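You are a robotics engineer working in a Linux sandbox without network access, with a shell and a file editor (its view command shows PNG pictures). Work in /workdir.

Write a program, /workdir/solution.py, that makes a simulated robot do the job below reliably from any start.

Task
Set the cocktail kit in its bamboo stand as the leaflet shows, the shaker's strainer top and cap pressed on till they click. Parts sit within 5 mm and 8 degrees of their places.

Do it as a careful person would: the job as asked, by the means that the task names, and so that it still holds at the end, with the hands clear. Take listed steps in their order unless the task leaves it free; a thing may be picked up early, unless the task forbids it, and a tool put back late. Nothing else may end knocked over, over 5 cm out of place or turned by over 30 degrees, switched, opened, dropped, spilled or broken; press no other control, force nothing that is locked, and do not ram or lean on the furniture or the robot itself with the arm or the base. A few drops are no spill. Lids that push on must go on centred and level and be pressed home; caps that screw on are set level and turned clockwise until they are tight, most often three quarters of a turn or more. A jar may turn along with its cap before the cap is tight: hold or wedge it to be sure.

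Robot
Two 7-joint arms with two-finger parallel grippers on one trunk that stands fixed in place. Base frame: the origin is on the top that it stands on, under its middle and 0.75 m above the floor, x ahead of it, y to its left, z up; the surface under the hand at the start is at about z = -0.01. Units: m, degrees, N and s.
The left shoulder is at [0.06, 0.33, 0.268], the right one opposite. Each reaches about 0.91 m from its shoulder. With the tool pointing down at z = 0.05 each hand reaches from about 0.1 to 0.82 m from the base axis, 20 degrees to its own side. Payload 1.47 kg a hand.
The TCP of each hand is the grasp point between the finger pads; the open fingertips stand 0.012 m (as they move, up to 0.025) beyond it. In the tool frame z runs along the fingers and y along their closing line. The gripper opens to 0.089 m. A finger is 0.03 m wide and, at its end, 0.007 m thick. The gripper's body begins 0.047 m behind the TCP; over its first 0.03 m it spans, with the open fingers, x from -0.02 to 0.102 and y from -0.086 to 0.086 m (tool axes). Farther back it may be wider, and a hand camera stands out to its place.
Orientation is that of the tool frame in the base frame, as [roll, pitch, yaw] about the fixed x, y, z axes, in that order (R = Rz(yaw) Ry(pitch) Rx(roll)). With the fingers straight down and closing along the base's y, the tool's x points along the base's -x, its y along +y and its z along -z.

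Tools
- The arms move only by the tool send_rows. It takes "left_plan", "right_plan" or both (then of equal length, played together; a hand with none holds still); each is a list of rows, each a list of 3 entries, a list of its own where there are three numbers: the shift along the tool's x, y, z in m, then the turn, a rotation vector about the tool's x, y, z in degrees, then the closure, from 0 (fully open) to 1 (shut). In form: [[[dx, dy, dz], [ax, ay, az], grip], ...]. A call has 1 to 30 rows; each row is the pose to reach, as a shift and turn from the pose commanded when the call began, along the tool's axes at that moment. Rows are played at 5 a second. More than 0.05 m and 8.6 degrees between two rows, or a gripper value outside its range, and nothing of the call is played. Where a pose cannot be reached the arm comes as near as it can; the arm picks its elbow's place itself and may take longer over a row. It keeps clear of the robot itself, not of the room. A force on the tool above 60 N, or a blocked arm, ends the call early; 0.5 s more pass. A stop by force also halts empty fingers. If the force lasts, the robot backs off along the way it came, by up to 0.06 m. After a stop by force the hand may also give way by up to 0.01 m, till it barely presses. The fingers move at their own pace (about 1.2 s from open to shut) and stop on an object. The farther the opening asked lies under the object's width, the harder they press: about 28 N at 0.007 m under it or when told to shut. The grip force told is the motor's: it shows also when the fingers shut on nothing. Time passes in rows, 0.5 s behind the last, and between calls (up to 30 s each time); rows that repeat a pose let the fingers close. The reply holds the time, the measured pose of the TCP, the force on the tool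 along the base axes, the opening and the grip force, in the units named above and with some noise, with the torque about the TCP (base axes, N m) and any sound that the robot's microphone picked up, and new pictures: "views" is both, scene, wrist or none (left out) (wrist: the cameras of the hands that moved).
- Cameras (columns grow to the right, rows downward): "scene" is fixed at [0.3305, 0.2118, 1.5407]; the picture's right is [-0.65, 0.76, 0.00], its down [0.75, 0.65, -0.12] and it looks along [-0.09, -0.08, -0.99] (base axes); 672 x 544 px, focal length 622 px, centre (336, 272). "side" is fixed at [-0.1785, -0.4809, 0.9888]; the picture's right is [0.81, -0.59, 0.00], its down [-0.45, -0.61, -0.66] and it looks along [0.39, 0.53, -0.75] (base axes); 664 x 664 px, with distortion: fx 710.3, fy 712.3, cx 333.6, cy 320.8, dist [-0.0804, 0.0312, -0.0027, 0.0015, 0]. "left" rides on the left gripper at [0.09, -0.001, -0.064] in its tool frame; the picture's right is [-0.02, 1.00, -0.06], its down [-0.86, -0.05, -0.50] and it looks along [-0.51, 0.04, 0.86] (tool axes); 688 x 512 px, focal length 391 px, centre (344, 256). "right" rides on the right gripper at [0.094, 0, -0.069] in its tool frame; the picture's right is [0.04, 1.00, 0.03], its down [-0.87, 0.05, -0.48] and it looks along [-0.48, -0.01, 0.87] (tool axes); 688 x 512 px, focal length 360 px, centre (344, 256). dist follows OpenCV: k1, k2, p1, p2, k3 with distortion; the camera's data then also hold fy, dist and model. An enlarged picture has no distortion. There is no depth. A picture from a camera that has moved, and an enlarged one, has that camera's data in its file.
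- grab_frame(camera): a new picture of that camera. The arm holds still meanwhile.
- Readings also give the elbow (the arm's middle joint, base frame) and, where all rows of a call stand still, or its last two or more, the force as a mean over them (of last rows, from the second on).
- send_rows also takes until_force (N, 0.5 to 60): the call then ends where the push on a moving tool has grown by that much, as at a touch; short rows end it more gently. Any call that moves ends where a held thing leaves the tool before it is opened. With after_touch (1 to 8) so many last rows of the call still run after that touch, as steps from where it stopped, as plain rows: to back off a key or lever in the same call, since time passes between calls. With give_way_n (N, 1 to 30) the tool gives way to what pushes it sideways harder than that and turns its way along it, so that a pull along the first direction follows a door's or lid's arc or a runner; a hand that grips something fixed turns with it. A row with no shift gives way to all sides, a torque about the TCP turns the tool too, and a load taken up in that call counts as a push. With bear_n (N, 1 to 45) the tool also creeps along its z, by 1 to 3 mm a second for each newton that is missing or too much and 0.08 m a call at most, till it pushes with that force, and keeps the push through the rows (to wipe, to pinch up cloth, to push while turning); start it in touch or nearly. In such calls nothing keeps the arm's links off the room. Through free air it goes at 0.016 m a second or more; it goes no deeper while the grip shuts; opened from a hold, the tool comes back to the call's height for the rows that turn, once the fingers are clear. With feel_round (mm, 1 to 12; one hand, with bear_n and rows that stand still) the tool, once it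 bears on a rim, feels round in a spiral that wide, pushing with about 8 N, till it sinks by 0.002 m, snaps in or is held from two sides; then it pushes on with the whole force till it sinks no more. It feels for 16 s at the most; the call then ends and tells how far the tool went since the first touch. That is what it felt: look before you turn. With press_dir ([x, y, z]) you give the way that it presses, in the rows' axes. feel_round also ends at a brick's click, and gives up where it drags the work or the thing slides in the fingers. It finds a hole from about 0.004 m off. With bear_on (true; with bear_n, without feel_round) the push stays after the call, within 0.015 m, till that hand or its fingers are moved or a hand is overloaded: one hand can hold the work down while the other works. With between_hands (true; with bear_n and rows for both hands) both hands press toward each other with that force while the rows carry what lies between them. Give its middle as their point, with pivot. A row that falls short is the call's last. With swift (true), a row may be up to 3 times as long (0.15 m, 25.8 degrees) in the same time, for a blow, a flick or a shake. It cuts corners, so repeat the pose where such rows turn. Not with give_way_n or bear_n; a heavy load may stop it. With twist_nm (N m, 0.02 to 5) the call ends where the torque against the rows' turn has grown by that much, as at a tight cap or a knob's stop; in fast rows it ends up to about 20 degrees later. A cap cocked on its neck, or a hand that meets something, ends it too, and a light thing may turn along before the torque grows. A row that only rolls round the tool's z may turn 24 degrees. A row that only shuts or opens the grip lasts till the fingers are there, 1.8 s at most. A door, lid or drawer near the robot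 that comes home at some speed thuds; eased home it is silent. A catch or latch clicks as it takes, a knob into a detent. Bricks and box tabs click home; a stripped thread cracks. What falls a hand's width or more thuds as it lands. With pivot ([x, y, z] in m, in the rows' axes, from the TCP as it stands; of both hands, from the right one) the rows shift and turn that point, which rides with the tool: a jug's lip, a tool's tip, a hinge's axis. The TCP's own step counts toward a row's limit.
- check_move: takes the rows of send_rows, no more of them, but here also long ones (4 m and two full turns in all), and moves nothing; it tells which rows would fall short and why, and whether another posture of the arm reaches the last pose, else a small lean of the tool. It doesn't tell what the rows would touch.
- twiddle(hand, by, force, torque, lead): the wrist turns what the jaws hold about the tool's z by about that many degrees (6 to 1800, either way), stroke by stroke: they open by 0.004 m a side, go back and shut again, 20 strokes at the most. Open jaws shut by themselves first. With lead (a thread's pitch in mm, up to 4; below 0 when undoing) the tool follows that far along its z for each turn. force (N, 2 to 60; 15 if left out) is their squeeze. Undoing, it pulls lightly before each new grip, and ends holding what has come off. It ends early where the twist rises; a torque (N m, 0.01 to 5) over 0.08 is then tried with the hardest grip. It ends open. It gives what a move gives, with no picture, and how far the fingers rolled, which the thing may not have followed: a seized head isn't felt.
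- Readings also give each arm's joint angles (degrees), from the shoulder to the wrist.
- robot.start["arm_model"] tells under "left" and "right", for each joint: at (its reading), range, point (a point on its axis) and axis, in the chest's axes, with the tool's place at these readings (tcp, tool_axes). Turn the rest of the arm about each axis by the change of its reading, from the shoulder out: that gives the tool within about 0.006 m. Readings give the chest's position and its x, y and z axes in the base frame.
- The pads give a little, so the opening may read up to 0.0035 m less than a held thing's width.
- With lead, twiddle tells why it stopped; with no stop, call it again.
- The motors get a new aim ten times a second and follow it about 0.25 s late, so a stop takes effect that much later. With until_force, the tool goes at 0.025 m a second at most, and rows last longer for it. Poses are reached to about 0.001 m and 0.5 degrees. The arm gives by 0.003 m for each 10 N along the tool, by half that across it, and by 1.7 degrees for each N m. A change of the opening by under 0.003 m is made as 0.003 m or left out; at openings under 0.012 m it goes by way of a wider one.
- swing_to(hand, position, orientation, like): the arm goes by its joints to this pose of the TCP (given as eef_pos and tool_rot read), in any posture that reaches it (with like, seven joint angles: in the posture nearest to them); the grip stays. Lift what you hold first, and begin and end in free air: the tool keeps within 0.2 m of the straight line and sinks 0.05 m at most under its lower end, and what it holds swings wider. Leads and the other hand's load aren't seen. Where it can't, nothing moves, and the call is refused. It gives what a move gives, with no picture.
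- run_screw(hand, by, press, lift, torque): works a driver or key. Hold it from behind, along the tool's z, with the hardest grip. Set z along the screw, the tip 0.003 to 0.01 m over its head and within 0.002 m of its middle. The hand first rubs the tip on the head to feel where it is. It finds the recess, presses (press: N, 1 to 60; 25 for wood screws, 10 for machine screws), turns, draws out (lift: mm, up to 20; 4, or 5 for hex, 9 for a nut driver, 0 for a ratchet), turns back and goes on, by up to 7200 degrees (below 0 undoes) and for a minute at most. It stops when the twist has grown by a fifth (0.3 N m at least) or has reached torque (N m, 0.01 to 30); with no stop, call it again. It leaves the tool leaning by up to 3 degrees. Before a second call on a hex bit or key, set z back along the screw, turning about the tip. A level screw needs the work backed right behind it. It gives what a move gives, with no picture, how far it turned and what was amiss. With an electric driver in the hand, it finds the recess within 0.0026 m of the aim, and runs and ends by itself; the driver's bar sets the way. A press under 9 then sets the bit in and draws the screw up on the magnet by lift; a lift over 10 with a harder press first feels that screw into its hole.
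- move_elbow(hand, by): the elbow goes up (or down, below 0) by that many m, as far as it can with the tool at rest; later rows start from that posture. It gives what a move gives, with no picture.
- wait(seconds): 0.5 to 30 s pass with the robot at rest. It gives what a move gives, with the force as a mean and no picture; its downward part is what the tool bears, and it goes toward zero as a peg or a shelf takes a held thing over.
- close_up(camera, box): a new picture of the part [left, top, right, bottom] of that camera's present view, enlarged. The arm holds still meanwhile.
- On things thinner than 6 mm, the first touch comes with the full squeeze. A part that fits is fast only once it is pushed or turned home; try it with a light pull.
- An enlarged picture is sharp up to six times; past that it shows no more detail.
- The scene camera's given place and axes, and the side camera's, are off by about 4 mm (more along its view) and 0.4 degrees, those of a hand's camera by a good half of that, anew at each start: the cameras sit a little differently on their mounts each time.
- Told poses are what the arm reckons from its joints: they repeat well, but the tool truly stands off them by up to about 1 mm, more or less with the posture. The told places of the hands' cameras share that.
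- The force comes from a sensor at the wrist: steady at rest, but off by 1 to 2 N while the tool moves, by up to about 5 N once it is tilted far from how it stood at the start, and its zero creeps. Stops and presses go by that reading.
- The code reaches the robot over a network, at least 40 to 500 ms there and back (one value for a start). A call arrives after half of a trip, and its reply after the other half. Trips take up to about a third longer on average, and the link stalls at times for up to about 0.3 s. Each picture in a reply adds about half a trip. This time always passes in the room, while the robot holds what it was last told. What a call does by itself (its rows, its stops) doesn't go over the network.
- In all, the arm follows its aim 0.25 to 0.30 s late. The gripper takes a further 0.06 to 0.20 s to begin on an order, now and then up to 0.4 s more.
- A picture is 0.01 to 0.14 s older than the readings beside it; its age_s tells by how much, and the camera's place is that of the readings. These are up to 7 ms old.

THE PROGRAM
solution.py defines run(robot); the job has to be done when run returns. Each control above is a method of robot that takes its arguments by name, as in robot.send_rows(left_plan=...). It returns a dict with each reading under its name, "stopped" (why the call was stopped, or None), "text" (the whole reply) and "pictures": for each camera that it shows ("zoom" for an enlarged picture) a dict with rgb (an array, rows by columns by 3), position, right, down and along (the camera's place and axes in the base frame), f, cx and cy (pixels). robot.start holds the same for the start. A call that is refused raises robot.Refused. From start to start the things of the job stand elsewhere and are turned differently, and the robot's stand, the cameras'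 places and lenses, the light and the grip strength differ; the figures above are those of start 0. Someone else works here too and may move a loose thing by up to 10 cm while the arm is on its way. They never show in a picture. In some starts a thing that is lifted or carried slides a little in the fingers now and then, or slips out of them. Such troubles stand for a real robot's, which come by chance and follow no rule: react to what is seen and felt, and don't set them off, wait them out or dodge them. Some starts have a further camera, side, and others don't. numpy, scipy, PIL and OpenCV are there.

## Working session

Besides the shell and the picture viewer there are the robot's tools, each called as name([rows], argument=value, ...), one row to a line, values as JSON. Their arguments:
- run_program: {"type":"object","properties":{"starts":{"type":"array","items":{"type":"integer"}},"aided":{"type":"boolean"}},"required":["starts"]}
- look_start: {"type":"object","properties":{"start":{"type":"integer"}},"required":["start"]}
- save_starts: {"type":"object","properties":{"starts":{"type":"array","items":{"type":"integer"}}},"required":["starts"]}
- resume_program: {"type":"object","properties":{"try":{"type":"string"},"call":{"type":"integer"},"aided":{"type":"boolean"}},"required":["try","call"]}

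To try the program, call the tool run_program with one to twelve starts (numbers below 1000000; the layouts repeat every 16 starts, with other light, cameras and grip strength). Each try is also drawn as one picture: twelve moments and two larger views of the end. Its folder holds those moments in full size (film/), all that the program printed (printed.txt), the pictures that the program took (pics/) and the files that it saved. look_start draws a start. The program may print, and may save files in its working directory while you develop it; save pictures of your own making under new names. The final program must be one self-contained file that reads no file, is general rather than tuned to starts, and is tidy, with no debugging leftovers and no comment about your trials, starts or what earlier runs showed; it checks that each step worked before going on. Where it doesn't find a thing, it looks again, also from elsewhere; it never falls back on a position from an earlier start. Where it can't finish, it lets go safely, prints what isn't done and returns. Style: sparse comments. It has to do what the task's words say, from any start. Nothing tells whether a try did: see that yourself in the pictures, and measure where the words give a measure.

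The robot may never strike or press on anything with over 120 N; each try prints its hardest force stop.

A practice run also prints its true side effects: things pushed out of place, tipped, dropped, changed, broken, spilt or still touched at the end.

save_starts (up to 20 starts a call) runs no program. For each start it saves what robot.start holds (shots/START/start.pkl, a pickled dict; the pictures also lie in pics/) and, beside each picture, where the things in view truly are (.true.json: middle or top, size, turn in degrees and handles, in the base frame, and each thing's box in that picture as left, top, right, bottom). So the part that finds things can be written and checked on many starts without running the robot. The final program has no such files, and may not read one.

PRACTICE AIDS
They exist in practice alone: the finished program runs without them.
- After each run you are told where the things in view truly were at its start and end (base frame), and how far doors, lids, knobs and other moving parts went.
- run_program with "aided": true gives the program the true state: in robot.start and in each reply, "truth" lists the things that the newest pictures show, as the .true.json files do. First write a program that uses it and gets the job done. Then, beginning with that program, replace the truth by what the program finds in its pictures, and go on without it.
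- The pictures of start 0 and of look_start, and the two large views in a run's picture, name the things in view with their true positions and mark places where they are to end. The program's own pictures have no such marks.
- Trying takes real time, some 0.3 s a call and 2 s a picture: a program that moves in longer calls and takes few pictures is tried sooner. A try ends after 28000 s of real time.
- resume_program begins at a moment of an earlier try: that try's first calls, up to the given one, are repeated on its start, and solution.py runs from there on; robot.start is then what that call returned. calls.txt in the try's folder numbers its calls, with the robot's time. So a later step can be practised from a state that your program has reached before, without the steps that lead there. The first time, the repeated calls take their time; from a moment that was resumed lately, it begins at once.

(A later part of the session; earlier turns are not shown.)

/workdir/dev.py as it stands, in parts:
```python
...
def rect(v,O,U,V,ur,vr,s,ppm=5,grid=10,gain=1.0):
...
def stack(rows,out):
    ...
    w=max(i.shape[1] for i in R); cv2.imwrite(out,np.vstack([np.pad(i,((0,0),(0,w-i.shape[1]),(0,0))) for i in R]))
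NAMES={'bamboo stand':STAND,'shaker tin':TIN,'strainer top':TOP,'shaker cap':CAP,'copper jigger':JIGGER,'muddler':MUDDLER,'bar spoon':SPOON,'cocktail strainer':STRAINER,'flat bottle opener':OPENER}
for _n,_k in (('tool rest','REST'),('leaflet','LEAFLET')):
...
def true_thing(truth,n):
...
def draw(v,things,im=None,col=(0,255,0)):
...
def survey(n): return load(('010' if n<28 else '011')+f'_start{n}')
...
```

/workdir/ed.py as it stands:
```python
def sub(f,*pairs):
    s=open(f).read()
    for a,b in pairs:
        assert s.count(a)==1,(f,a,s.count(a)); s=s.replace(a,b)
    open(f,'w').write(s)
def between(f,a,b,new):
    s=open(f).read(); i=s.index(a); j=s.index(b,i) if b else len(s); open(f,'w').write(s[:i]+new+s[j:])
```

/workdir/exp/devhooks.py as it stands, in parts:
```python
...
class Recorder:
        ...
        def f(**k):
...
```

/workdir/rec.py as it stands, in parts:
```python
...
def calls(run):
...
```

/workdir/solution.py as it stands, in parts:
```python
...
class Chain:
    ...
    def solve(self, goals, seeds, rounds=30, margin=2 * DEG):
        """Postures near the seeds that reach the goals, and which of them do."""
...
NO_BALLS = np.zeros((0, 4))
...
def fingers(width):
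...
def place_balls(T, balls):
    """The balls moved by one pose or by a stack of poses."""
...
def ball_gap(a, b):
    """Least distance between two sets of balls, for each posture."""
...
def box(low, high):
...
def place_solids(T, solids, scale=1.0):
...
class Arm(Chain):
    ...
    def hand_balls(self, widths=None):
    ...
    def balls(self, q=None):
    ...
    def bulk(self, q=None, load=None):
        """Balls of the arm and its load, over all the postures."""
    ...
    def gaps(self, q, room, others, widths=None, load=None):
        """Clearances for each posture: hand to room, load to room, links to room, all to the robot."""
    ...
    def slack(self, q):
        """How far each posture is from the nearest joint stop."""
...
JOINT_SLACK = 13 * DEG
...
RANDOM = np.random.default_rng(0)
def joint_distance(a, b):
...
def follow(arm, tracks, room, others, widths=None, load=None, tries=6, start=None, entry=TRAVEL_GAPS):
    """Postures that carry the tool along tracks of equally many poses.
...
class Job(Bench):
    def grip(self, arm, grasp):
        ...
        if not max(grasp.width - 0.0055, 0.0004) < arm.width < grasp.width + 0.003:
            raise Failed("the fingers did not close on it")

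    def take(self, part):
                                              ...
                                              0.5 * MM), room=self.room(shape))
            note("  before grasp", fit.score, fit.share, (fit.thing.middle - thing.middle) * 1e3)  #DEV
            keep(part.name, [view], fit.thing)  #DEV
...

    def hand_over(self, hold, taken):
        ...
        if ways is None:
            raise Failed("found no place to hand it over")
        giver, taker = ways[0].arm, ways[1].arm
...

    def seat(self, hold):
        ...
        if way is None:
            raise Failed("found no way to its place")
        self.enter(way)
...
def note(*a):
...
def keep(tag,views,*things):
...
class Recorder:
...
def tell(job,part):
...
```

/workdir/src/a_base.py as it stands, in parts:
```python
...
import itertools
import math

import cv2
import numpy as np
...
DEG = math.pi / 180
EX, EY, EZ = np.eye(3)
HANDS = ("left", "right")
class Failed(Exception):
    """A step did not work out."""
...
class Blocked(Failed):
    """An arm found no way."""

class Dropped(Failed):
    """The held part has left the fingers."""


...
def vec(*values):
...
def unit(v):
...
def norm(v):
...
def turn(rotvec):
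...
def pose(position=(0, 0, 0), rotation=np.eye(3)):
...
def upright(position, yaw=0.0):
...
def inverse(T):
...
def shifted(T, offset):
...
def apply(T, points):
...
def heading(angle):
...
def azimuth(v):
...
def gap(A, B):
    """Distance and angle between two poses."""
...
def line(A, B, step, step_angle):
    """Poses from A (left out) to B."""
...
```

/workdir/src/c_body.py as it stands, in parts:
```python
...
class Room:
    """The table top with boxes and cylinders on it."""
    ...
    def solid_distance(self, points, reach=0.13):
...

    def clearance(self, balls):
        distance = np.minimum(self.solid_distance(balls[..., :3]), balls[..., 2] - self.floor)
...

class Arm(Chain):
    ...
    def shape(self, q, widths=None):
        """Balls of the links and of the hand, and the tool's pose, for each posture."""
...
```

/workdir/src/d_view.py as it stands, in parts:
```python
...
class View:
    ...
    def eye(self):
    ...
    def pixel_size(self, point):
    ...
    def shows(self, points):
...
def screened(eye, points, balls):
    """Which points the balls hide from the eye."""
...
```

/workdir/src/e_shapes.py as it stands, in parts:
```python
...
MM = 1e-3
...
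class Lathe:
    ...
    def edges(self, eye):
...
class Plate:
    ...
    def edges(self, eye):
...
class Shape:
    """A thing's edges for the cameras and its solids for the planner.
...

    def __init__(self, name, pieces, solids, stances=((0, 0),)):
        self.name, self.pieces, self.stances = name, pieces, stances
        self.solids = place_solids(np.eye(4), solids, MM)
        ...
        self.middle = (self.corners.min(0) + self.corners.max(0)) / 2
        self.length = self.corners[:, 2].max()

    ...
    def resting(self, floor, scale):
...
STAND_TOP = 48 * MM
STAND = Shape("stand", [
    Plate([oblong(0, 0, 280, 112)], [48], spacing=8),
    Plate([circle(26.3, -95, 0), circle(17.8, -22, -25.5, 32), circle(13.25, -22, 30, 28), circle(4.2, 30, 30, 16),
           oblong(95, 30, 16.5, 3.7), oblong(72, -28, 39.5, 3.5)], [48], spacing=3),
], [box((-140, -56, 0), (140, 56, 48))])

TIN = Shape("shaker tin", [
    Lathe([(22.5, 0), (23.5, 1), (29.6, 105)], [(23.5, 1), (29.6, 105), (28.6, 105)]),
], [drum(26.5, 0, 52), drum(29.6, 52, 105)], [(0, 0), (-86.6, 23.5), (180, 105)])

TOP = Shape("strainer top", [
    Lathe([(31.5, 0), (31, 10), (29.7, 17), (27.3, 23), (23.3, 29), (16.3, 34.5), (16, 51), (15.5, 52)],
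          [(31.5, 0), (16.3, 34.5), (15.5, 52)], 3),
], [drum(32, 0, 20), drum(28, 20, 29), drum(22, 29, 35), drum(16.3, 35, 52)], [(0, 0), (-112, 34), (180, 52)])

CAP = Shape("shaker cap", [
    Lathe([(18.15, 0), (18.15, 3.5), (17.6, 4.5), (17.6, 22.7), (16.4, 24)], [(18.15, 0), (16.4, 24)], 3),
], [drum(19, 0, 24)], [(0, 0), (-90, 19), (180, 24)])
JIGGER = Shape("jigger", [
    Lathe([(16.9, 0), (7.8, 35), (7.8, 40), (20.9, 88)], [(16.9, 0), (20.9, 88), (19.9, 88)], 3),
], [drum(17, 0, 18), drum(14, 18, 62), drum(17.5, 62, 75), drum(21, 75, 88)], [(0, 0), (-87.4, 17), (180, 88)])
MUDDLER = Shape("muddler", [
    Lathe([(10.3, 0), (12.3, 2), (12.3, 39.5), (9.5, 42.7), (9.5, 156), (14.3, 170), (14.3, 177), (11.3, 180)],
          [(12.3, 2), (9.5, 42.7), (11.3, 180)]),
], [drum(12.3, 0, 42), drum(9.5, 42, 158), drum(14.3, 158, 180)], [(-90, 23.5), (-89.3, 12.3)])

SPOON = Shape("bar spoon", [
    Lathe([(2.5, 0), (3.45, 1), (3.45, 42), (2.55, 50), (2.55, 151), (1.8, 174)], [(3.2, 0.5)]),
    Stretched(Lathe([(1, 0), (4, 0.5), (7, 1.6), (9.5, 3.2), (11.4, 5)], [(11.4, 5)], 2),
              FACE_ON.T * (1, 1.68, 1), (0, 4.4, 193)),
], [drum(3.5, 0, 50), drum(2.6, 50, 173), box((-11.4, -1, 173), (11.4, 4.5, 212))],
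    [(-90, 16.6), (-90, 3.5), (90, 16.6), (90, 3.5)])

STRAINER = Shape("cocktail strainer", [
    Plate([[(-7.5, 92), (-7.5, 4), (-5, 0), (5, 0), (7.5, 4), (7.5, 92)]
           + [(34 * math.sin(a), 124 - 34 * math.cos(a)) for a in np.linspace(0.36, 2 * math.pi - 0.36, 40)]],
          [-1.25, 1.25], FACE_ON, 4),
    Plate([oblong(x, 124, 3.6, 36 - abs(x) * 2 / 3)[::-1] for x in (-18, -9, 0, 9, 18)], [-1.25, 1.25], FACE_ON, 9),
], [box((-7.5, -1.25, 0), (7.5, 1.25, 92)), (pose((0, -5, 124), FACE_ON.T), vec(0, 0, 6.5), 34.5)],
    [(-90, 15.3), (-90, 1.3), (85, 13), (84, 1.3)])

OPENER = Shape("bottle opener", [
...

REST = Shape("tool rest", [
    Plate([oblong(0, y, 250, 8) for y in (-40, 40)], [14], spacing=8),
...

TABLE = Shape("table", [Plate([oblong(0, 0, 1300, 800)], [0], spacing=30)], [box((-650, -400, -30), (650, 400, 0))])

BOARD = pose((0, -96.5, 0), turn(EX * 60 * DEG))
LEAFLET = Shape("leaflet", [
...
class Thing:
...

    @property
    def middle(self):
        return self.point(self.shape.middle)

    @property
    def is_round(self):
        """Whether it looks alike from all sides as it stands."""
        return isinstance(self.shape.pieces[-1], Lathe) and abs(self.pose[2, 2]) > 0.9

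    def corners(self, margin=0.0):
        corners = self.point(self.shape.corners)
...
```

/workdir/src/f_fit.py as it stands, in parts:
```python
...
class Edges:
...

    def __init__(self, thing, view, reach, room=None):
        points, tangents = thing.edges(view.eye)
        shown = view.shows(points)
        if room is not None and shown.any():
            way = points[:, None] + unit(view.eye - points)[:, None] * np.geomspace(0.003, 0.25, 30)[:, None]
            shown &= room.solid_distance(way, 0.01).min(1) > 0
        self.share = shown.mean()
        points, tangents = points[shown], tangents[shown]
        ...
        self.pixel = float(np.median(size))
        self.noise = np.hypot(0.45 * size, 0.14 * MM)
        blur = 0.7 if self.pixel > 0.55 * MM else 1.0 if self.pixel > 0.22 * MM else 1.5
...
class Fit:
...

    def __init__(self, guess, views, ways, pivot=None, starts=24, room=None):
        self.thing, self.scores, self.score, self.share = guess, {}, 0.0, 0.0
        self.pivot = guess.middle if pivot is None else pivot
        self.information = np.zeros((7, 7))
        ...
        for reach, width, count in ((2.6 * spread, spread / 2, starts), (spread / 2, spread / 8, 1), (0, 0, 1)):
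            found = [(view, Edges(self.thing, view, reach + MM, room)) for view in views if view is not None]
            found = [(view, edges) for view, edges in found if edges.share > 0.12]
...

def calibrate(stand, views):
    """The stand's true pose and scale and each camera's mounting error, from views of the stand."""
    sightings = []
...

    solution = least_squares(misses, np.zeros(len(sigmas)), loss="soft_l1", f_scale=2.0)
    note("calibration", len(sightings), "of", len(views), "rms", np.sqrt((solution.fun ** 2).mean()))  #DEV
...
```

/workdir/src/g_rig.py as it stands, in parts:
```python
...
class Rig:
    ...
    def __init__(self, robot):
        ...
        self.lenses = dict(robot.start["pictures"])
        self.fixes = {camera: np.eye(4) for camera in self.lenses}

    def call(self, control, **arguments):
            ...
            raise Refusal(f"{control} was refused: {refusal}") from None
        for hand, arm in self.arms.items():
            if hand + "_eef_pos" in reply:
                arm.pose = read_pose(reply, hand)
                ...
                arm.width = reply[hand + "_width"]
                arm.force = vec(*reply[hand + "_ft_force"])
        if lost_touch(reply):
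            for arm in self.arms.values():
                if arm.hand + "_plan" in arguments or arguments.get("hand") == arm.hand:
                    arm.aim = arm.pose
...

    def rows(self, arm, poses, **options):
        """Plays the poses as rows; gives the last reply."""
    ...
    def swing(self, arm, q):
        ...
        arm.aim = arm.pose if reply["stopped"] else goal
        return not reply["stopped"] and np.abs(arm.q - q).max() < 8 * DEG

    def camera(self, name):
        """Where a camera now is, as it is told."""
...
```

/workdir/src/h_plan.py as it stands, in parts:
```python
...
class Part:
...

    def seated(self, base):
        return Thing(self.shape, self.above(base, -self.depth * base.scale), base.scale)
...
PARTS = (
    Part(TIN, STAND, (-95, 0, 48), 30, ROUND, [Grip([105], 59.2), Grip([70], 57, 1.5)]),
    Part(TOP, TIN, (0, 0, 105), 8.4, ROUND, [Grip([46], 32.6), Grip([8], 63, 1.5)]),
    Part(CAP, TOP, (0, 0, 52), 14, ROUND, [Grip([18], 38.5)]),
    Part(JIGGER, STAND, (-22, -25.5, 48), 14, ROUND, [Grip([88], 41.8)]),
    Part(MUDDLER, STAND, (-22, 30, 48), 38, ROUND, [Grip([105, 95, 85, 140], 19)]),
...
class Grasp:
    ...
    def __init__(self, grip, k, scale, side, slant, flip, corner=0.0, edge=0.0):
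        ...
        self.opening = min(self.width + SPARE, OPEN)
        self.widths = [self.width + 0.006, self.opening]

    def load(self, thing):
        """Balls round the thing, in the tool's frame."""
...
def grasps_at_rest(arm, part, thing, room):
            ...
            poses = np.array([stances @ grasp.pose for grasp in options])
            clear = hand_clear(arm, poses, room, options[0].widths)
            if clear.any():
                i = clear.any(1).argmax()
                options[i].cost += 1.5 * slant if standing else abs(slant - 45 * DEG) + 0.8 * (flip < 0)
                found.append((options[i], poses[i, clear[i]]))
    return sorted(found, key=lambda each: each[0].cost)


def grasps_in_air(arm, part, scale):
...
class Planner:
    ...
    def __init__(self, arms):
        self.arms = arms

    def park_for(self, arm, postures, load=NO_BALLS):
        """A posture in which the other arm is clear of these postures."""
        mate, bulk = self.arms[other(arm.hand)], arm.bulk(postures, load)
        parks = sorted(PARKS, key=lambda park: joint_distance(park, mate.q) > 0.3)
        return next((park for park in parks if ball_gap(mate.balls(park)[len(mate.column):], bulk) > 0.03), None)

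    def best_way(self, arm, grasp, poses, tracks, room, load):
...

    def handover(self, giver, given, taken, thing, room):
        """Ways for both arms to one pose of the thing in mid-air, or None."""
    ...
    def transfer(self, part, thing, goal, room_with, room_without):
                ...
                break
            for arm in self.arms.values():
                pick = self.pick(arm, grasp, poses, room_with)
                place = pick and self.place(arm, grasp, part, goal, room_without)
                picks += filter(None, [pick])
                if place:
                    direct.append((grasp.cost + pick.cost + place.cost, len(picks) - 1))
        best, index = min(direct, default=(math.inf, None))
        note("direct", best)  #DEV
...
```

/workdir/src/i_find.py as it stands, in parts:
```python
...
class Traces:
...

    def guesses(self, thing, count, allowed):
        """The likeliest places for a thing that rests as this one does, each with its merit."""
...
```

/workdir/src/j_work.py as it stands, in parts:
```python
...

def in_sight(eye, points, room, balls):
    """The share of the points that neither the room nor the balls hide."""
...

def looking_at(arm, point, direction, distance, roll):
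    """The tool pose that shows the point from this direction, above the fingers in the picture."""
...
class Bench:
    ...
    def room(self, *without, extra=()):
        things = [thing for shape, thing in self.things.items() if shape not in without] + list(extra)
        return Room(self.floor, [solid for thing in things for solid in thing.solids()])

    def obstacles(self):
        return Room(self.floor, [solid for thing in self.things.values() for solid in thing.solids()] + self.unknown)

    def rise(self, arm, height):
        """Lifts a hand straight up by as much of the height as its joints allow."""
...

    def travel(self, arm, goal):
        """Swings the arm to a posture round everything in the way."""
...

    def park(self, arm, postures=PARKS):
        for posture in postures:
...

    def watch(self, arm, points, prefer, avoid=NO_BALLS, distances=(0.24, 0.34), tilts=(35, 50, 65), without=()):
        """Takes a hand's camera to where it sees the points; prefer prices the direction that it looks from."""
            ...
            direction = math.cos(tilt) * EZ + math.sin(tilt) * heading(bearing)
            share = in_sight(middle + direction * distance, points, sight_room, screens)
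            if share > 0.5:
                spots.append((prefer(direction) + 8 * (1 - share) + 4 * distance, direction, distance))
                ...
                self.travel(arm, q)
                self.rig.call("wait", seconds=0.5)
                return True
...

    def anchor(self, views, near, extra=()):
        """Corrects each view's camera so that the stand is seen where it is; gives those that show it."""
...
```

```bash
cd /workdir && cat > /tmp/p.py <<'E'
from ed import *
between('src/i_find.py','    def guesses(',None,'''    def guesses(self, thing):
        """The likeliest places for a thing that rests as this one does, each with its merit."""
        turns = 1 if thing.is_round else math.ceil(4 * thing.radius / self.step)
        merit, yaws = self.match(thing, np.arange(turns) * 2 * math.pi / turns)
        peaks = np.argwhere((merit == ndimage.maximum_filter(merit, 7)) & (merit > 0.05))
        centred = shifted(thing.pose, -thing.middle * (1, 1, 0))
        return [(merit[i, j], thing.at(upright(self.cells[i, j], yaws[i, j]) @ centred))
                for i, j in peaks[np.argsort(-merit[tuple(peaks.T)])[:200]]]


def best_views(views, thing, room, count=4):
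    def worth(view):
        points = thing.edges(view.eye)[0][::6]
        return (view.shows(points) & room.shows(view.eye, points)).mean() ** 2 / view.pixel_size(thing.middle)

    return sorted(views, key=worth, reverse=True)[:count]


def has_room(thing, known):
    """Whether the thing would be on the table and not inside another one."""
    points = thing.edges(thing.middle + EZ)[0]
    if TABLE in known and np.abs(apply(inverse(known[TABLE].pose), points) / (*TABLE.corners[-1, :2], 9)).max() > 1:
        return False
    room = Room(-1, [solid for shape in known if shape is not TABLE for solid in known[shape].solids()])
    return (room.solid_distance(np.vstack([points, (points + thing.middle) / 2]), 0.01) < 0).mean() < 0.15


def search(traces, thing, known, doubt, count=4):
    """The best fits of a thing that rests as this one does, anywhere on the traces' grid."""
    room = Room(-1, [solid for shape in known if shape not in (TABLE, REST) for solid in known[shape].solids()])
    ways = on_table(traces.step, 0 if thing.is_round else 1.5 * traces.step / thing.radius, 2 * doubt,
                    scale=0.03 * (thing.shape in (STAND, LEAFLET)))
    possible = ((merit, guess) for merit, guess in traces.guesses(thing) if has_room(guess, known))
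    fits = []
    for merit, guess in itertools.islice(possible, count):
        if fits and merit < 0.7 * fits[0].merit:
            break
        fits.append(Fit(guess, best_views(traces.masks, guess, room), ways, room=room, doubt=doubt, starts=8))
        fits[-1].merit = merit
    return fits
''')
sub('src/e_shapes.py',('''    def corners(self, margin=0.0):''','''    @property
    def radius(self):
        return np.linalg.norm((self.corners() - self.middle)[:, :2], axis=1).max()

    def corners(self, margin=0.0):'''))
sub('src/c_body.py',('''    def clearance(self, balls):''','''    def shows(self, eye, points):
        way = points[:, None] + (eye - points)[:, None] * np.geomspace(0.012, 0.95, 36)[:, None]
        return self.solid_distance(way, 0.01).min(1) > 0

    def clearance(self, balls):'''))
sub('src/f_fit.py',('''        if room is not None and shown.any():
            way = points[:, None] + unit(view.eye - points)[:, None] * np.geomspace(0.003, 0.25, 30)[:, None]
            shown &= room.solid_distance(way, 0.01).min(1) > 0
''','''        if room is not None and shown.any():
            shown &= room.shows(view.eye, points)
'''),('def __init__(self, thing, view, reach, room=None):','def __init__(self, thing, view, reach, room, doubt):'),
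('np.hypot(0.45 * size, 0.14 * MM)','np.hypot(0.45 * size, doubt)'),('starts=24, room=None):','starts=24, room=None, doubt=0.14 * MM):'),
('reach + MM, room))','reach + MM + 2 * doubt, room, doubt))'))
between('src/j_work.py','def in_sight(','def looking_at','')
sub('src/j_work.py',('''            share = in_sight(middle + direction * distance, points, sight_room, screens)
''','''            eye = middle + direction * distance
            share = (sight_room.shows(eye, points) & ~screened(eye, points, screens)).mean()
'''))
E
./py /tmp/p.py
cat > exp/t10.py <<'E'
from dev import *
import dev
dev.note=lambda *a:None
AREA=np.array([(-0.55,-1.15,0),(1.25,1.15,0)])
def err(a,b): return norm((a.middle-b.middle))*1e3,0 if b.is_round and a.pose[2,2]>.9 else gap(a.pose,b.pose)[1]/DEG
def rep(name,fits,tt):
    ok=lambda f:err(f.thing,tt)[0]<(25 if name=='leaflet' else 8) and err(f.thing,tt)[1]%(174 if name=='tool rest' else 999)<10
    s=lambda F:('%.2f/%.2f'%(max(F,key=lambda f:f.score).merit,max(f.score for f in F))).replace('0.','.') if F else '-------'
    g=[f for f in fits if ok(f)]; b=[f for f in fits if not ok(f)]; best=max(fits,key=lambda f:f.score)
    print(name.split()[-1][:4],s(g),s(b),'' if ok(best) else 'BAD%d/%d'%err(best.thing,tt),end='| ')
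    return max(g or b,key=lambda f:f.score).thing
for n in map(int,sys.argv[1:]):
    truth,L=survey(n); t0=time.time(); print(n,end=' ')
    V=[v for t,v in L if t=='over' or t=='first' and v.camera not in HANDS]
    K={TABLE:Traces(V,AREA,0.02).guesses(TABLE.resting(-0.005,1)[0])[0][1]}
    for name,step in (('bamboo stand',0.007),('leaflet',0.012)):
        tr=Traces(V,K[TABLE].corners(),step); tt=true_thing(truth,name)
        K[tt.shape]=rep(name,[f for s in (.93,1,1.07) for f in search(tr,tt.shape.resting(-0.005,s)[0],K,0.002)],tt)
    K[STAND],fx=calibrate(K[STAND],[v for t,v in L if t in('cal','over','first')]); s=K[STAND].scale; z=K[STAND].pose[2,3]
    print('cal %.1f'%err(K[STAND],true_thing(truth,'bamboo stand'))[0],end=' ')
    V=[v for t,v in L if t in('cal','over') or t=='first' and v.camera not in HANDS]
    for v in V: v.pose=v.told@fx.get(v.camera,np.eye(4))
    tr=Traces(V,K[TABLE].corners(),0.003,[K[STAND],K[LEAFLET]])
    for name in ('shaker tin','strainer top','copper jigger','cocktail strainer','flat bottle opener','muddler','bar spoon','tool rest','shaker cap'):
        tt=true_thing(truth,name)
        K[tt.shape]=rep(name,search(tr,tt.shape.resting(z,s)[0],K,0.0007),tt)
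    print(round(time.time()-t0),flush=True)
E
(./py exp/t10.py $(seq 16 23) > v/o1.txt & ./py exp/t10.py $(seq 24 31) > v/o2.txt; wait); cat v/o1.txt v/o2.txt
```

```text
16 stan .39/.72 ------- | leaf .32/.71 .28/.33 | cal 0.4 tin .61/.78 ------- | top .41/.79 ------- | jigg .65/.88 ------- | stra .49/.90 ------- | open .55/.88 ------- | mudd .39/.79 ------- | spoo .50/.78 .35/.59 | rest .25/.56 .26/.55 | cap .53/.86 ------- | 7
17 stan .47/.93 ------- | leaf .37/.84 .27/.49 | cal 1.1 tin .62/.79 ------- | top .46/.82 ------- | jigg .62/.86 ------- | stra .39/.81 ------- | open .53/.89 ------- | mudd .38/.83 ------- | spoo .45/.76 ------- | rest .24/.53 .25/.51 | cap .52/.81 ------- | 6
18 stan .52/.83 ------- | leaf .35/.68 .25/.38 | cal 0.7 tin .64/.78 ------- | top .42/.82 ------- | jigg .63/.87 ------- | stra .43/.82 ------- | open .59/.86 ------- | mudd .40/.79 ------- | spoo .45/.70 .33/.53 | rest .29/.59 .28/.57 | cap .48/.75 ------- | 7
19 stan .44/.81 ------- | leaf .31/.77 .32/.51 | cal 1.1 tin .66/.82 ------- | top .43/.81 ------- | jigg .65/.89 ------- | stra .44/.94 ------- | open .55/.93 ------- | mudd .41/.85 ------- | spoo .54/.75 .39/.54 | rest .30/.60 .29/.58 | cap .50/.82 ------- | 10
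20 stan .53/.96 ------- | leaf .40/.85 .33/.60 | cal 1.0 tin .60/.79 ------- | top .42/.81 ------- | jigg .63/.83 ------- | stra .45/.83 ------- | open .53/.85 ------- | mudd .32/.75 .23/.29 | spoo .48/.75 ------- | rest ------- .25/.41 BAD12/90| cap .55/.85 ------- | 7
21 stan .52/.95 ------- | leaf .37/.83 .35/.52 | cal 0.7 tin .60/.77 ------- | top .38/.76 ------- | jigg .63/.76 ------- | stra .46/.93 ------- | open .54/.88 ------- | mudd .37/.73 ------- | spoo .49/.73 ------- | rest .25/.64 .26/.61 | cap .55/.76 ------- | 7
22 stan .48/.84 ------- | leaf .34/.77 .24/.41 | cal 0.3 tin .60/.73 ------- | top .33/.77 ------- | jigg .64/.80 ------- | stra .39/.82 ------- | open .52/.84 ------- | mudd .37/.73 ------- | spoo .44/.83 .31/.46 | rest .24/.54 .24/.51 | cap .46/.75 ------- | 7
23 stan .50/.90 ------- | leaf .41/.88 .35/.62 | cal 0.6 tin .56/.79 ------- | top .43/.83 ------- | jigg .60/.83 ------- | stra .45/.84 ------- | open .54/.83 ------- | mudd .42/.68 ------- | spoo .45/.84 ------- | rest .27/.51 .26/.52 BAD15/0| cap .55/.80 ------- | 6
24 stan .52/.96 ------- | leaf .42/.80 .39/.69 | cal 0.8 tin .64/.80 ------- | top .43/.81 ------- | jigg .63/.84 ------- | stra .43/.81 ------- | open .56/.88 ------- | mudd .40/.74 ------- | spoo .49/.76 .35/.51 | rest .28/.57 .26/.56 | cap .45/.80 ------- | 7
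25 stan .53/.83 ------- | leaf .35/.81 .36/.42 | cal 1.5 tin .60/.78 ------- | top .50/.83 ------- | jigg .55/.81 ------- | stra .45/.89 ------- | open .58/.87 ------- | mudd .41/.82 ------- | spoo .50/.83 .36/.56 | rest ------- .30/.55 BAD8/0| cap .42/.77 .30/.50 | 7
26 stan .49/.79 ------- | leaf .34/.79 .25/.38 | cal 1.3 tin .54/.75 ------- | top .43/.74 ------- | jigg .60/.82 ------- | stra .47/.90 ------- | open .57/.84 ------- | mudd .41/.81 ------- | spoo .50/.79 .36/.59 | rest .29/.55 .28/.56 BAD35/0| cap .53/.80 .41/.51 | 7
27 stan .54/.90 ------- | leaf .33/.91 .35/.53 | cal 0.9 tin .60/.76 ------- | top .44/.82 ------- | jigg .61/.86 ------- | stra .42/.84 ------- | open .52/.88 ------- | mudd .40/.74 ------- | spoo .50/.73 .36/.60 | rest .26/.57 .27/.60 BAD17/179| cap .43/.79 ------- | 7
28 stan .43/.72 ------- | leaf .35/.72 .24/.34 | cal 0.9 tin .51/.77 ------- | top .42/.76 ------- | jigg .64/.86 ------- | stra .46/.89 ------- | open .58/.88 ------- | mudd .36/.72 ------- | spoo .55/.74 ------- | rest .28/.53 .27/.54 BAD13/0| cap .39/.76 ------- | 7
29 stan .50/.86 ------- | leaf .42/.83 .37/.59 | cal 1.0 tin .55/.76 ------- | top .41/.78 ------- | jigg .66/.81 ------- | stra .46/.91 ------- | open .57/.89 ------- | mudd .45/.78 ------- | spoo .53/.81 ------- | rest .30/.59 .27/.54 | cap .44/.81 ------- | 7
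30 stan .34/.95 .25/.39 | leaf .33/.79 .27/.33 | cal 1.2 tin .55/.77 ------- | top .46/.80 ------- | jigg .61/.82 ------- | stra .46/.91 ------- | open .57/.87 ------- | mudd .43/.84 ------- | spoo .50/.75 ------- | rest .28/.60 .29/.60 | cap .49/.81 ------- | 10
31 stan .40/.96 ------- | leaf .32/.88 .30/.47 | cal 0.5 tin .63/.72 ------- | top .37/.70 ------- | jigg .64/.81 ------- | stra .47/.86 ------- | open .56/.86 ------- | mudd .38/.77 ------- | spoo .49/.65 .35/.52 | rest .26/.53 .24/.51 | cap .48/.76 ------- | 7
```

```bash
cd /workdir && cat > /tmp/a.py <<'E'
from dev import *
ims=[]
for n in (20,26,30,23):
    truth,L=survey(n); r=true_thing(truth,'tool rest'); r.pose[2,3]=true_thing(truth,'bamboo stand').pose[2,3]
    v=max((v for t,v in L if t=='over'),key=lambda v:v.shows(r.corners()).mean()+unit(v.eye-r.middle)[2])
    v.rgb=draw(v,[])[:,:,::-1]
    ims.append(rect(v,r.point((0,0,0.008)),r.pose[:3,0],r.pose[:3,1],(-150,150),(-70,70),r.scale,ppm=2.6,grid=20,gain=1.3))
stack([ims[:2],ims[2:]],'v/a.png')
E
./py /tmp/a.py
```

```text
(no output)
```

View /workdir/v/a.png

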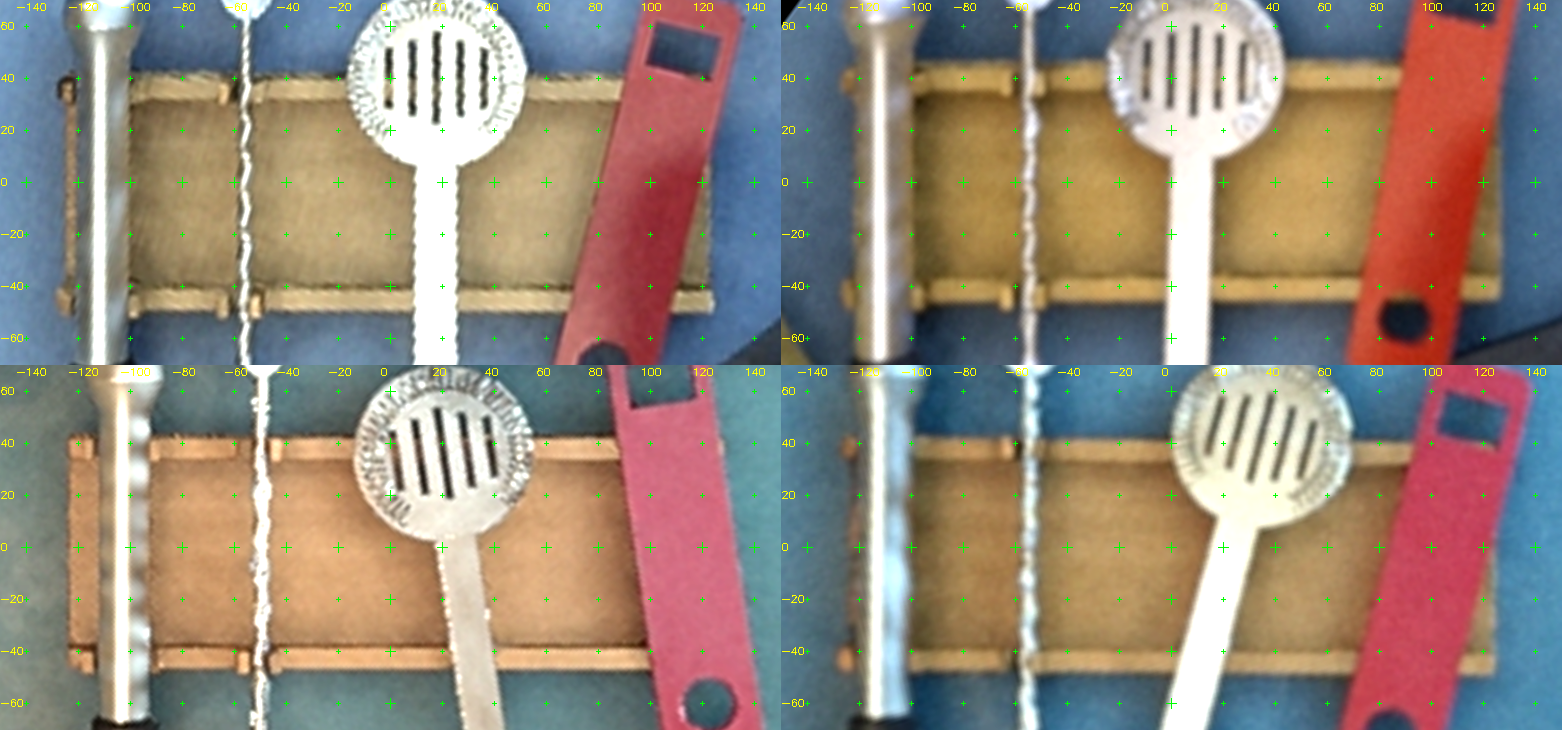

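```bash
cd /workdir && cat > /tmp/a.py <<'E'
from rec import *
c=calls('009_start13')
for ids,h in (((156,157,158,159),'left'),((216,217,218,219),'right'),((273,274),'left')):
    for i in ids:
        n,k,r=c[i]; p=k.get(h+'_plan')
        print(i,n,{a:b for a,b in k.items() if 'plan' not in a and a!='press_dir'},len(p),np.round(p[-1][0],4),round(p[-1][2],3),'|',r['clock'],r[h+'_eef_pos'],r[h+'_ft_force'],r[h+'_width'],r[h+'_gripper_force'],r['stopped'])
print(c[157][2]['text']); print(c[273][2]['text'][-300:]); print(c[157][2].keys())
E
./py /tmp/a.py
```

```text
156 send_rows {'until_force': 4} 9 [-0.0009  0.0006  0.0078] 0.658 | 237.8 [0.2116, -0.0816, 0.1388] [0.1, 0.3, 1.0] 0.0408 25.8 stopped in row 9 (left hand): the force on the tool changed by as much as was asked; the commanded pose now lies on the row's line, as far along as the tool got
157 send_rows {'bear_n': 7, 'feel_round': 3} 3 [0. 0. 0.] 0.658 | 255.0 [0.2117, -0.0826, 0.125] [-0.3, -0.7, 7.9] 0.0405 25.5 None
158 send_rows {'until_force': 6} 5 [0.0003 0.0004 0.012 ] 0.658 | 257.3 [0.2113, -0.08, 0.1082] [0.0, 0.1, 0.0] 0.0345 13.6 None
159 send_rows {} 2 [0. 0. 0.] 0.32 | 259.0 [0.2113, -0.0801, 0.1082] [-0.2, 0.1, 0.5] 0.0609 0.1 None
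216 send_rows {'until_force': 4} 9 [ 0.0035 -0.0017  0.0067] 1.0 | 353.4 [0.275, -0.0884, 0.1761] [-0.5, -0.6, -0.2] 0.0057 26.4 stopped in row 8 (right hand): the force on the tool changed by as much as was asked; the commanded pose now lies on the row's line, as far along as the tool got
217 send_rows {'bear_n': 7, 'feel_round': 3} 3 [0. 0. 0.] 1.0 | 370.7 [0.2732, -0.0872, 0.1723] [0.1, -0.6, 5.5] 0.0057 26.7 None
218 send_rows {'until_force': 6} 19 [ 0.021  -0.0001  0.0424] 1.0 | 375.2 [0.2736, -0.087, 0.1212] [-0.4, -0.2, -0.8] 0.0057 27.0 None
219 send_rows {} 2 [0. 0. 0.] 0.738 | 376.6 [0.2734, -0.0872, 0.1222] [-0.4, 0.0, -0.5] 0.0228 0.1 None
273 send_rows {'bear_n': 7, 'feel_round': 3} 3 [0. 0. 0.] 0.992 | 479.3 [0.3343, -0.1166, 0.1606] [-0.7, 0.5, 1.0] 0.0108 27.8 stopped in row 3 (left hand): it sank and bears again, or is held from two sides; the commanded pose is now the measured one
274 send_rows {'until_force': 6} 5 [0.0014 0.0001 0.0104] 0.992 | 480.8 [0.3343, -0.1173, 0.1604] [-0.1, 0.7, 0.7] 0.0108 27.9 stopped in row 4 (left hand): the force on the tool changed by as much as was asked; the commanded pose now lies on the row's line, as far along as the tool got
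clock: 255.0
left_eef_pos: [0.2117, -0.0826, 0.125]
left_tool_rot: [179.7, -0.1, -84.7]
left_ft_force: [-0.3, -0.7, 7.9]
left_mean force: [0.4, -0.32, 6.38]
left_torque: [-0.05, -0.05, -0.01]
left_width: 0.0405
left_gripper_force: 25.5
left_joint angles: [57.1, 2.7, 12.6, 132.1, -0.4, 45.2, -14.7]
left_elbow: [0.086, 0.2689, 0.5581]
right_eef_pos: [0.3299, -0.1282, 0.1533]
right_tool_rot: [-127.8, 21.2, 55.7]
right_ft_force: [-0.5, -0.3, -0.4]
right_mean force: [-0.58, -0.37, -0.38]
right_torque: [0.02, 0.0, -0.02]
right_width: 0.0039
right_gripper_force: 0.0
right_joint angles: [-45.0, 36.1, 68.1, 119.8, 6.0, 86.0, -16.3]
right_elbow: [0.228, -0.4291, 0.493]
left joints allow a turn about the tool's z of: [160.0, -190.0]
the left tool went since the first touch: [0.0003, -0.0006, -0.0134]
chest position: [0.0001, 0.0, 0.268]
chest axes: [[1.0, 0.0, 0.0001], [0.0, 1.0, 0.0], [-0.0001, 0.0, 1.0]]
50.0]
the left tool went since the first touch: [-0.001, -0.0007, -0.0413]
chest position: [0.0001, 0.0, 0.268]
chest axes: [[1.0, 0.0, 0.0], [0.0, 1.0, 0.0], [0.0, 0.0, 1.0]]
stopped in row 3 (left hand): it sank and bears again, or is held from two sides; the commanded pose is now the measured one
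dict_keys(['stopped', 'text', 'clock', 'left_eef_pos', 'left_tool_rot', 'left_ft_force', 'left_mean force', 'left_torque', 'left_width', 'left_gripper_force', 'left_joint angles', 'left_elbow', 'right_eef_pos', 'right_tool_rot', 'right_ft_force', 'right_mean force', 'right_torque', 'right_width', 'right_gripper_force', 'right_joint angles', 'right_elbow', "left joints allow a turn about the tool's z of", 'the left tool went since the first touch', 'chest position', 'chest axes', 'truth', 'pictures'])
```

```bash
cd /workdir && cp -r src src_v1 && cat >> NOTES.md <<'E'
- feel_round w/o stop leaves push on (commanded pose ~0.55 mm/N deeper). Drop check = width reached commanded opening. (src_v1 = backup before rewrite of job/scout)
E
cat > /tmp/p.py <<'E'
from ed import *
# rig
between('src/g_rig.py','        if lost_touch(reply):\n            for arm','    def rows(','''        for arm in self.arms.values():
            if len(arm.load) and arm.width < arm.opening + 0.0012:
                arm.aim, arm.load = arm.pose, NO_BALLS
                raise Failed("it slipped out of the fingers")
        return reply

''')
sub('src/g_rig.py',('''                arm.force = vec(*reply[hand + "_ft_force"])
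''','''                arm.force = vec(*reply[hand + "_ft_force"])
                if gap(arm.aim, arm.pose)[0] > 0.006 + 0.001 * norm(arm.force):
                    arm.aim = arm.pose
'''),('''            if lost_touch(reply):
                return self''','''            if lost_touch(reply):
                arm.aim = arm.pose
                return self'''),
('''        return not reply["stopped"] and np.abs''','''        if reply["stopped"] and not lost_touch(reply):
            raise Blocked(f"the {arm.hand} arm was {reply['stopped']}")
        return not reply["stopped"] and np.abs'''),
('''        self.fixes = {camera: np.eye(4) for camera in self.lenses}
''','''        self.fixed = [camera for camera in self.lenses if camera not in HANDS]
        self.fixes = {camera: np.eye(4) for camera in self.lenses}
        self.snapped = False
'''),('''        for hand, arm in self.arms.items():
            if hand + "_eef_pos" in reply:''','''        self.snapped |= bool(re.search(r"heard:.*(snap|click)", reply["text"]))
        for hand, arm in self.arms.items():
            if hand + "_eef_pos" in reply:'''),
('''    def camera(self, name):''','''    def wait(self, seconds):
        self.call("wait", seconds=seconds)

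    def camera(self, name):'''))
sub('src/a_base.py',('import math\n','import math\nimport re\n'),('''class Dropped(Failed):
    """The held part has left the fingers."""
''','''class Shifted(Failed):
    """The stand is not where it was."""
'''))
# shapes
sub('src/e_shapes.py',('stances=((0, 0),)):\n        self.name, self.pieces, self.stances = name, pieces, stances','stances=((0, 0),), roughness=0.14):\n        self.name, self.pieces, self.stances, self.roughness = name, pieces, stances, roughness * MM'),
('(90, 16.6), (90, 3.5)])','(90, 16.6), (90, 3.5)], roughness=0.35)'),('(84, 1.3)])','(84, 1.3)], roughness=0.2)'))
sub('src/f_fit.py',('np.hypot(0.45 * size, doubt)','np.hypot(0.45 * size, max(doubt, thing.shape.roughness))'),('doubt=0.14 * MM','doubt=0.0'),
('''    solution = least_squares''','''    if len(sightings) < 2:
        return None
    solution = least_squares'''),('from views of the stand."""','from views of the stand; or None."""'))
# plan
sub('src/h_plan.py',('''    def seated(self, base):''','''    def offset(self, thing, base):
        """Where the thing's foot is, from the mouth."""
        return apply(inverse(self.above(base, 0)), thing.pose[:3, 3])

    def seated(self, base):'''),
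('Grip([70], 57, 1.5)]','Grip([70, 12], 55, 1.5)]'),('[Grip([18], 38.5)]','[Grip([18, 8], 38.5)]'),('[Grip([88], 41.8)]','[Grip([88], 41.8), Grip([0], 33.8, 1.5)]'),
('''            clear = hand_clear(arm, poses, room, options[0].widths)
''','''            clear = hand_clear(arm, poses, room, options[0].widths)
            height = thing.point(grip.points[k])[2] - room.floor
            if not clear.any() and z < -0.98 and height < 0.006:
                options = [Grasp(grip, k, thing.scale, side, slant, flip, 0.0, 1 - height / 0.018)]
                options[0].scrapes = True
                poses = np.array([stances @ options[0].pose])
                clear = hand_clear(arm, pose(0.004 * EZ) @ poses, room, options[0].widths)
'''),('''        self.widths = [self.width + 0.006, self.opening]
''','''        self.widths = [self.width + 0.006, self.opening]
        self.scrapes = False
'''),
('''        parks = sorted(PARKS, key=lambda park: joint_distance(park, mate.q) > 0.3)
        return next((park for park in parks if ball_gap(mate.balls(park)[len(mate.column):], bulk) > 0.03), None)
''','''        parks = sorted(self.parks[mate.hand], key=lambda park: joint_distance(park, mate.q) > 0.3)
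        return next((park for park in parks if ball_gap(mate.balls(park)[len(mate.column):], bulk) > 0.03), None)
'''),('''        self.arms = arms
''','''        self.arms = arms
        self.parks = dict.fromkeys(arms, PARKS)

    def limit_parks(self, room):
        for hand, arm in self.arms.items():
            self.parks[hand] = PARKS[arm.gaps(PARKS, room, NO_BALLS)[:, :3].min(1) > 0.015]
'''),
('''    def handover(self, giver''','''    def touch(self, grasp, poses, room):
        """The best way for either hand to one of the poses."""
        ways = [way for arm in self.arms.values() if (way := self.pick(arm, grasp, poses, room))]
        if not ways:
            raise Failed("no hand can get at it")
        return min(ways, key=lambda way: way.cost)

    def lay(self, arm, grasp, thing, table, room):
        """A way to set the thing down on a free patch of the table, leaning as little as the hand allows."""
        spots = table.point(RANDOM.uniform(-1, 1, (200, 3)) * (0.53, 0.28, 0))
        spots = spots[room.solid_distance(spots) > thing.shape.length / 2 + 0.015]
        spots = spots[np.argsort(np.linalg.norm(spots - arm.base - 0.35 * EX, axis=1))[:12]]
        for lean, resting in itertools.product(np.radians((0, 12, 25, 45)), thing.shape.resting(0, thing.scale)):
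            poses = []
            for spot, sign in itertools.product(spots, (1, -1)):
                leaning = resting.at(pose(rotation=turn(EX * lean * sign)) @ resting.pose)
                lift = room.floor - leaning.edges(EX * 100)[0][:, 2].min()
                for roll in spins(leaning.pose, 8 if thing.shape.turned else 1):
                    centred = shifted(roll, EZ * lift - leaning.middle * (1, 1, 0))
                    poses.append(upright(spot * (1, 1, 0), RANDOM.uniform(0, 2 * math.pi)) @ centred @ grasp.pose)
            tracks = [place_track(T, 0.01) for T in poses]
            if way := self.best_way(arm, grasp, np.array(poses), tracks, room, grasp.load(thing)):
                return way
        raise Failed("found no place to put it down")

    def handover(self, giver'''))
sub('src/h_plan.py',('Grip([70, 12], 55, 1.5)]','Grip([70], 57, 1.5), Grip([12], 50.5, 1.5)]'))
sub('src/e_shapes.py',('return isinstance(self.shape.pieces[-1], Lathe) and abs','return self.shape.turned and abs'),('''        self.length = self''','''        self.turned = all(isinstance(piece, Lathe) for piece in pieces)
        self.length = self'''),
('''BOARD = pose(''','''# A wall may stand past either end of the table, and another bench along either side.
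SURROUNDINGS = [box((x, -2000, 0), (x + 1000, 2000, 2000)) for x in (-1860, 860)] + [
    box((-900, y, 0), (900, y + 1000, 300)) for y in (-1520, 520)]

BOARD = pose('''))
# bench
between('src/j_work.py','    def rise(','    def travel(','''    def steer(self, arm, *goals):
        """Moves a hand straight through the goals, as far as its joints allow."""
        q, poses = arm.q, []
        for T in (T for a, b in zip((arm.aim, *goals), goals) for T in line(a, b, 0.02, 7 * DEG)):
            (q,), (reached,) = arm.solve(T, q)
            if not reached or arm.slack(q) < min(JOINT_SLACK / 2, arm.slack(arm.q)):
                break
            poses.append(T)
        if poses:
            self.rig.rows(arm, poses)

''')
between('src/j_work.py','    def park(','    def watch(','''    def park(self, arm):
        for posture in self.planner.parks[arm.hand]:
            try:
                return self.travel(arm, posture)
            except Blocked:
                continue

    def enter(self, way):
        """Takes an arm to the beginning of its way, with the other arm out of it."""
        arm, mate = way.arm, self.mate(way.arm)
        try:
            swept = arm.bulk(np.vstack([np.linspace(arm.q, way.postures[0], 8)[2:], way.postures[2::2]]))
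            if ball_gap(mate.bulk()[len(mate.column):], swept) < 0.03:
                self.travel(mate, way.park)
            self.travel(arm, way.postures[0])
        except Blocked:
            self.park(arm)
            self.travel(mate, way.park)
            self.travel(arm, way.postures[0])

''')
sub('src/j_work.py',('self.rig.call("wait", seconds=0.5)','self.rig.wait(0.5)'))
between('src/j_work.py','    def anchor(',None,'''    def look_at_stand(self, points, near, extra=()):
        """Two views of the points, each camera corrected so that the stand is seen where it is."""
        stand, room = self.things[STAND], self.room(STAND, extra=extra)
        ways = freedom(np.eye(3) * 1.2 * MM, np.eye(3) * 0.25 * DEG)
        patch = near * (1, 1, 0) + EZ * stand.point(EZ * STAND_TOP)[2] + 0.055 * np.array([EX, EY, -EX, -EY])
        views = []
        for camera in (*HANDS, *self.rig.fixed):
            if len(views) < 2 and (view := self.rig.look(camera, np.vstack([points, patch]))):
                fit = Fit(stand, [view], ways, near, room=room)
                note("  anchor", view.camera, fit.score, fit.share, fit.steps)  #DEV
                if fit.score > 0.55:
                    view.pose = stand.pose @ inverse(fit.thing.pose) @ view.pose
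                    views.append(view)
        if not views:
            raise Shifted("the stand is not where it was")
        return views
''')
E
./py /tmp/p.py
cat > src/k_scout.py <<'E'


# ------------------------------------------------------ knowing the table

LOOSE = (TIN, TOP, JIGGER, STRAINER, OPENER, MUDDLER, SPOON, REST, CAP)
PART_OF = {part.shape: part for part in PARTS}
CROSS = np.array([EX, EY, -EX, -EY])
DOUBT = 0.7 * MM


def is_seen(fit):
    return fit.score > (0.42 if fit.thing.shape is REST else 0.58)


class Scout(Bench):
    """Finds the things on the table, and finds them again."""

    def survey(self):
        self.floor = -0.005
        self.unknown = [box((0.25, -1, 0), (1.5, 1, 0.31)), box((-0.5, -1, 0), (0.25, 1, 0.12))]
        for arm in self.arms.values():
            self.steer(arm, backed(arm.aim, 0, max(0.44 - arm.aim[2, 3], 0)))
        for arm in self.arms.values():
            self.park(arm)
        views = [self.rig.look(camera) for camera in self.rig.lenses]
        for attempt in range(4):
            self.find_table(views)
            views += self.overview(0.06 * attempt)
            self.find_table(views)
            for shape, step in ((STAND, 0.007), (LEAFLET, 0.012)):
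                traces = Traces(views, self.things[TABLE].corners(), step)
                self.things.pop(shape, None)
                self.adopt([fit for scale in (0.93, 1, 1.07)
                            for fit in search(traces, shape.resting(self.floor, scale)[0], self.things, 0.002)])
            if STAND in self.things and (LEAFLET in self.things or attempt):
                break
        else:
            raise Failed("the stand was not found")
        if LEAFLET in self.things:
            del self.unknown[0]
            self.unknown[0] = box((-0.5, -1, 0), (1.5, 1, 0.115))
        self.planner.limit_parks(self.obstacles())
        views += self.calibrate(views)
        del self.unknown[-len(SURROUNDINGS) - 1]
        self.find_loose(views, self.things[TABLE].corners())
        for shape in LOOSE:
            if shape not in self.things:
                self.find_loose(views + self.overview(0.08), self.things[TABLE].corners())

    def find_table(self, views):
        traces = Traces(views, np.array([(-0.6, -1.15), (1.25, 1.15)]), 0.02)
        for _, table in traces.guesses(TABLE.resting(self.floor, 1)[0]):
            if all(on_top_of(table, arm.base) for arm in self.arms.values()):
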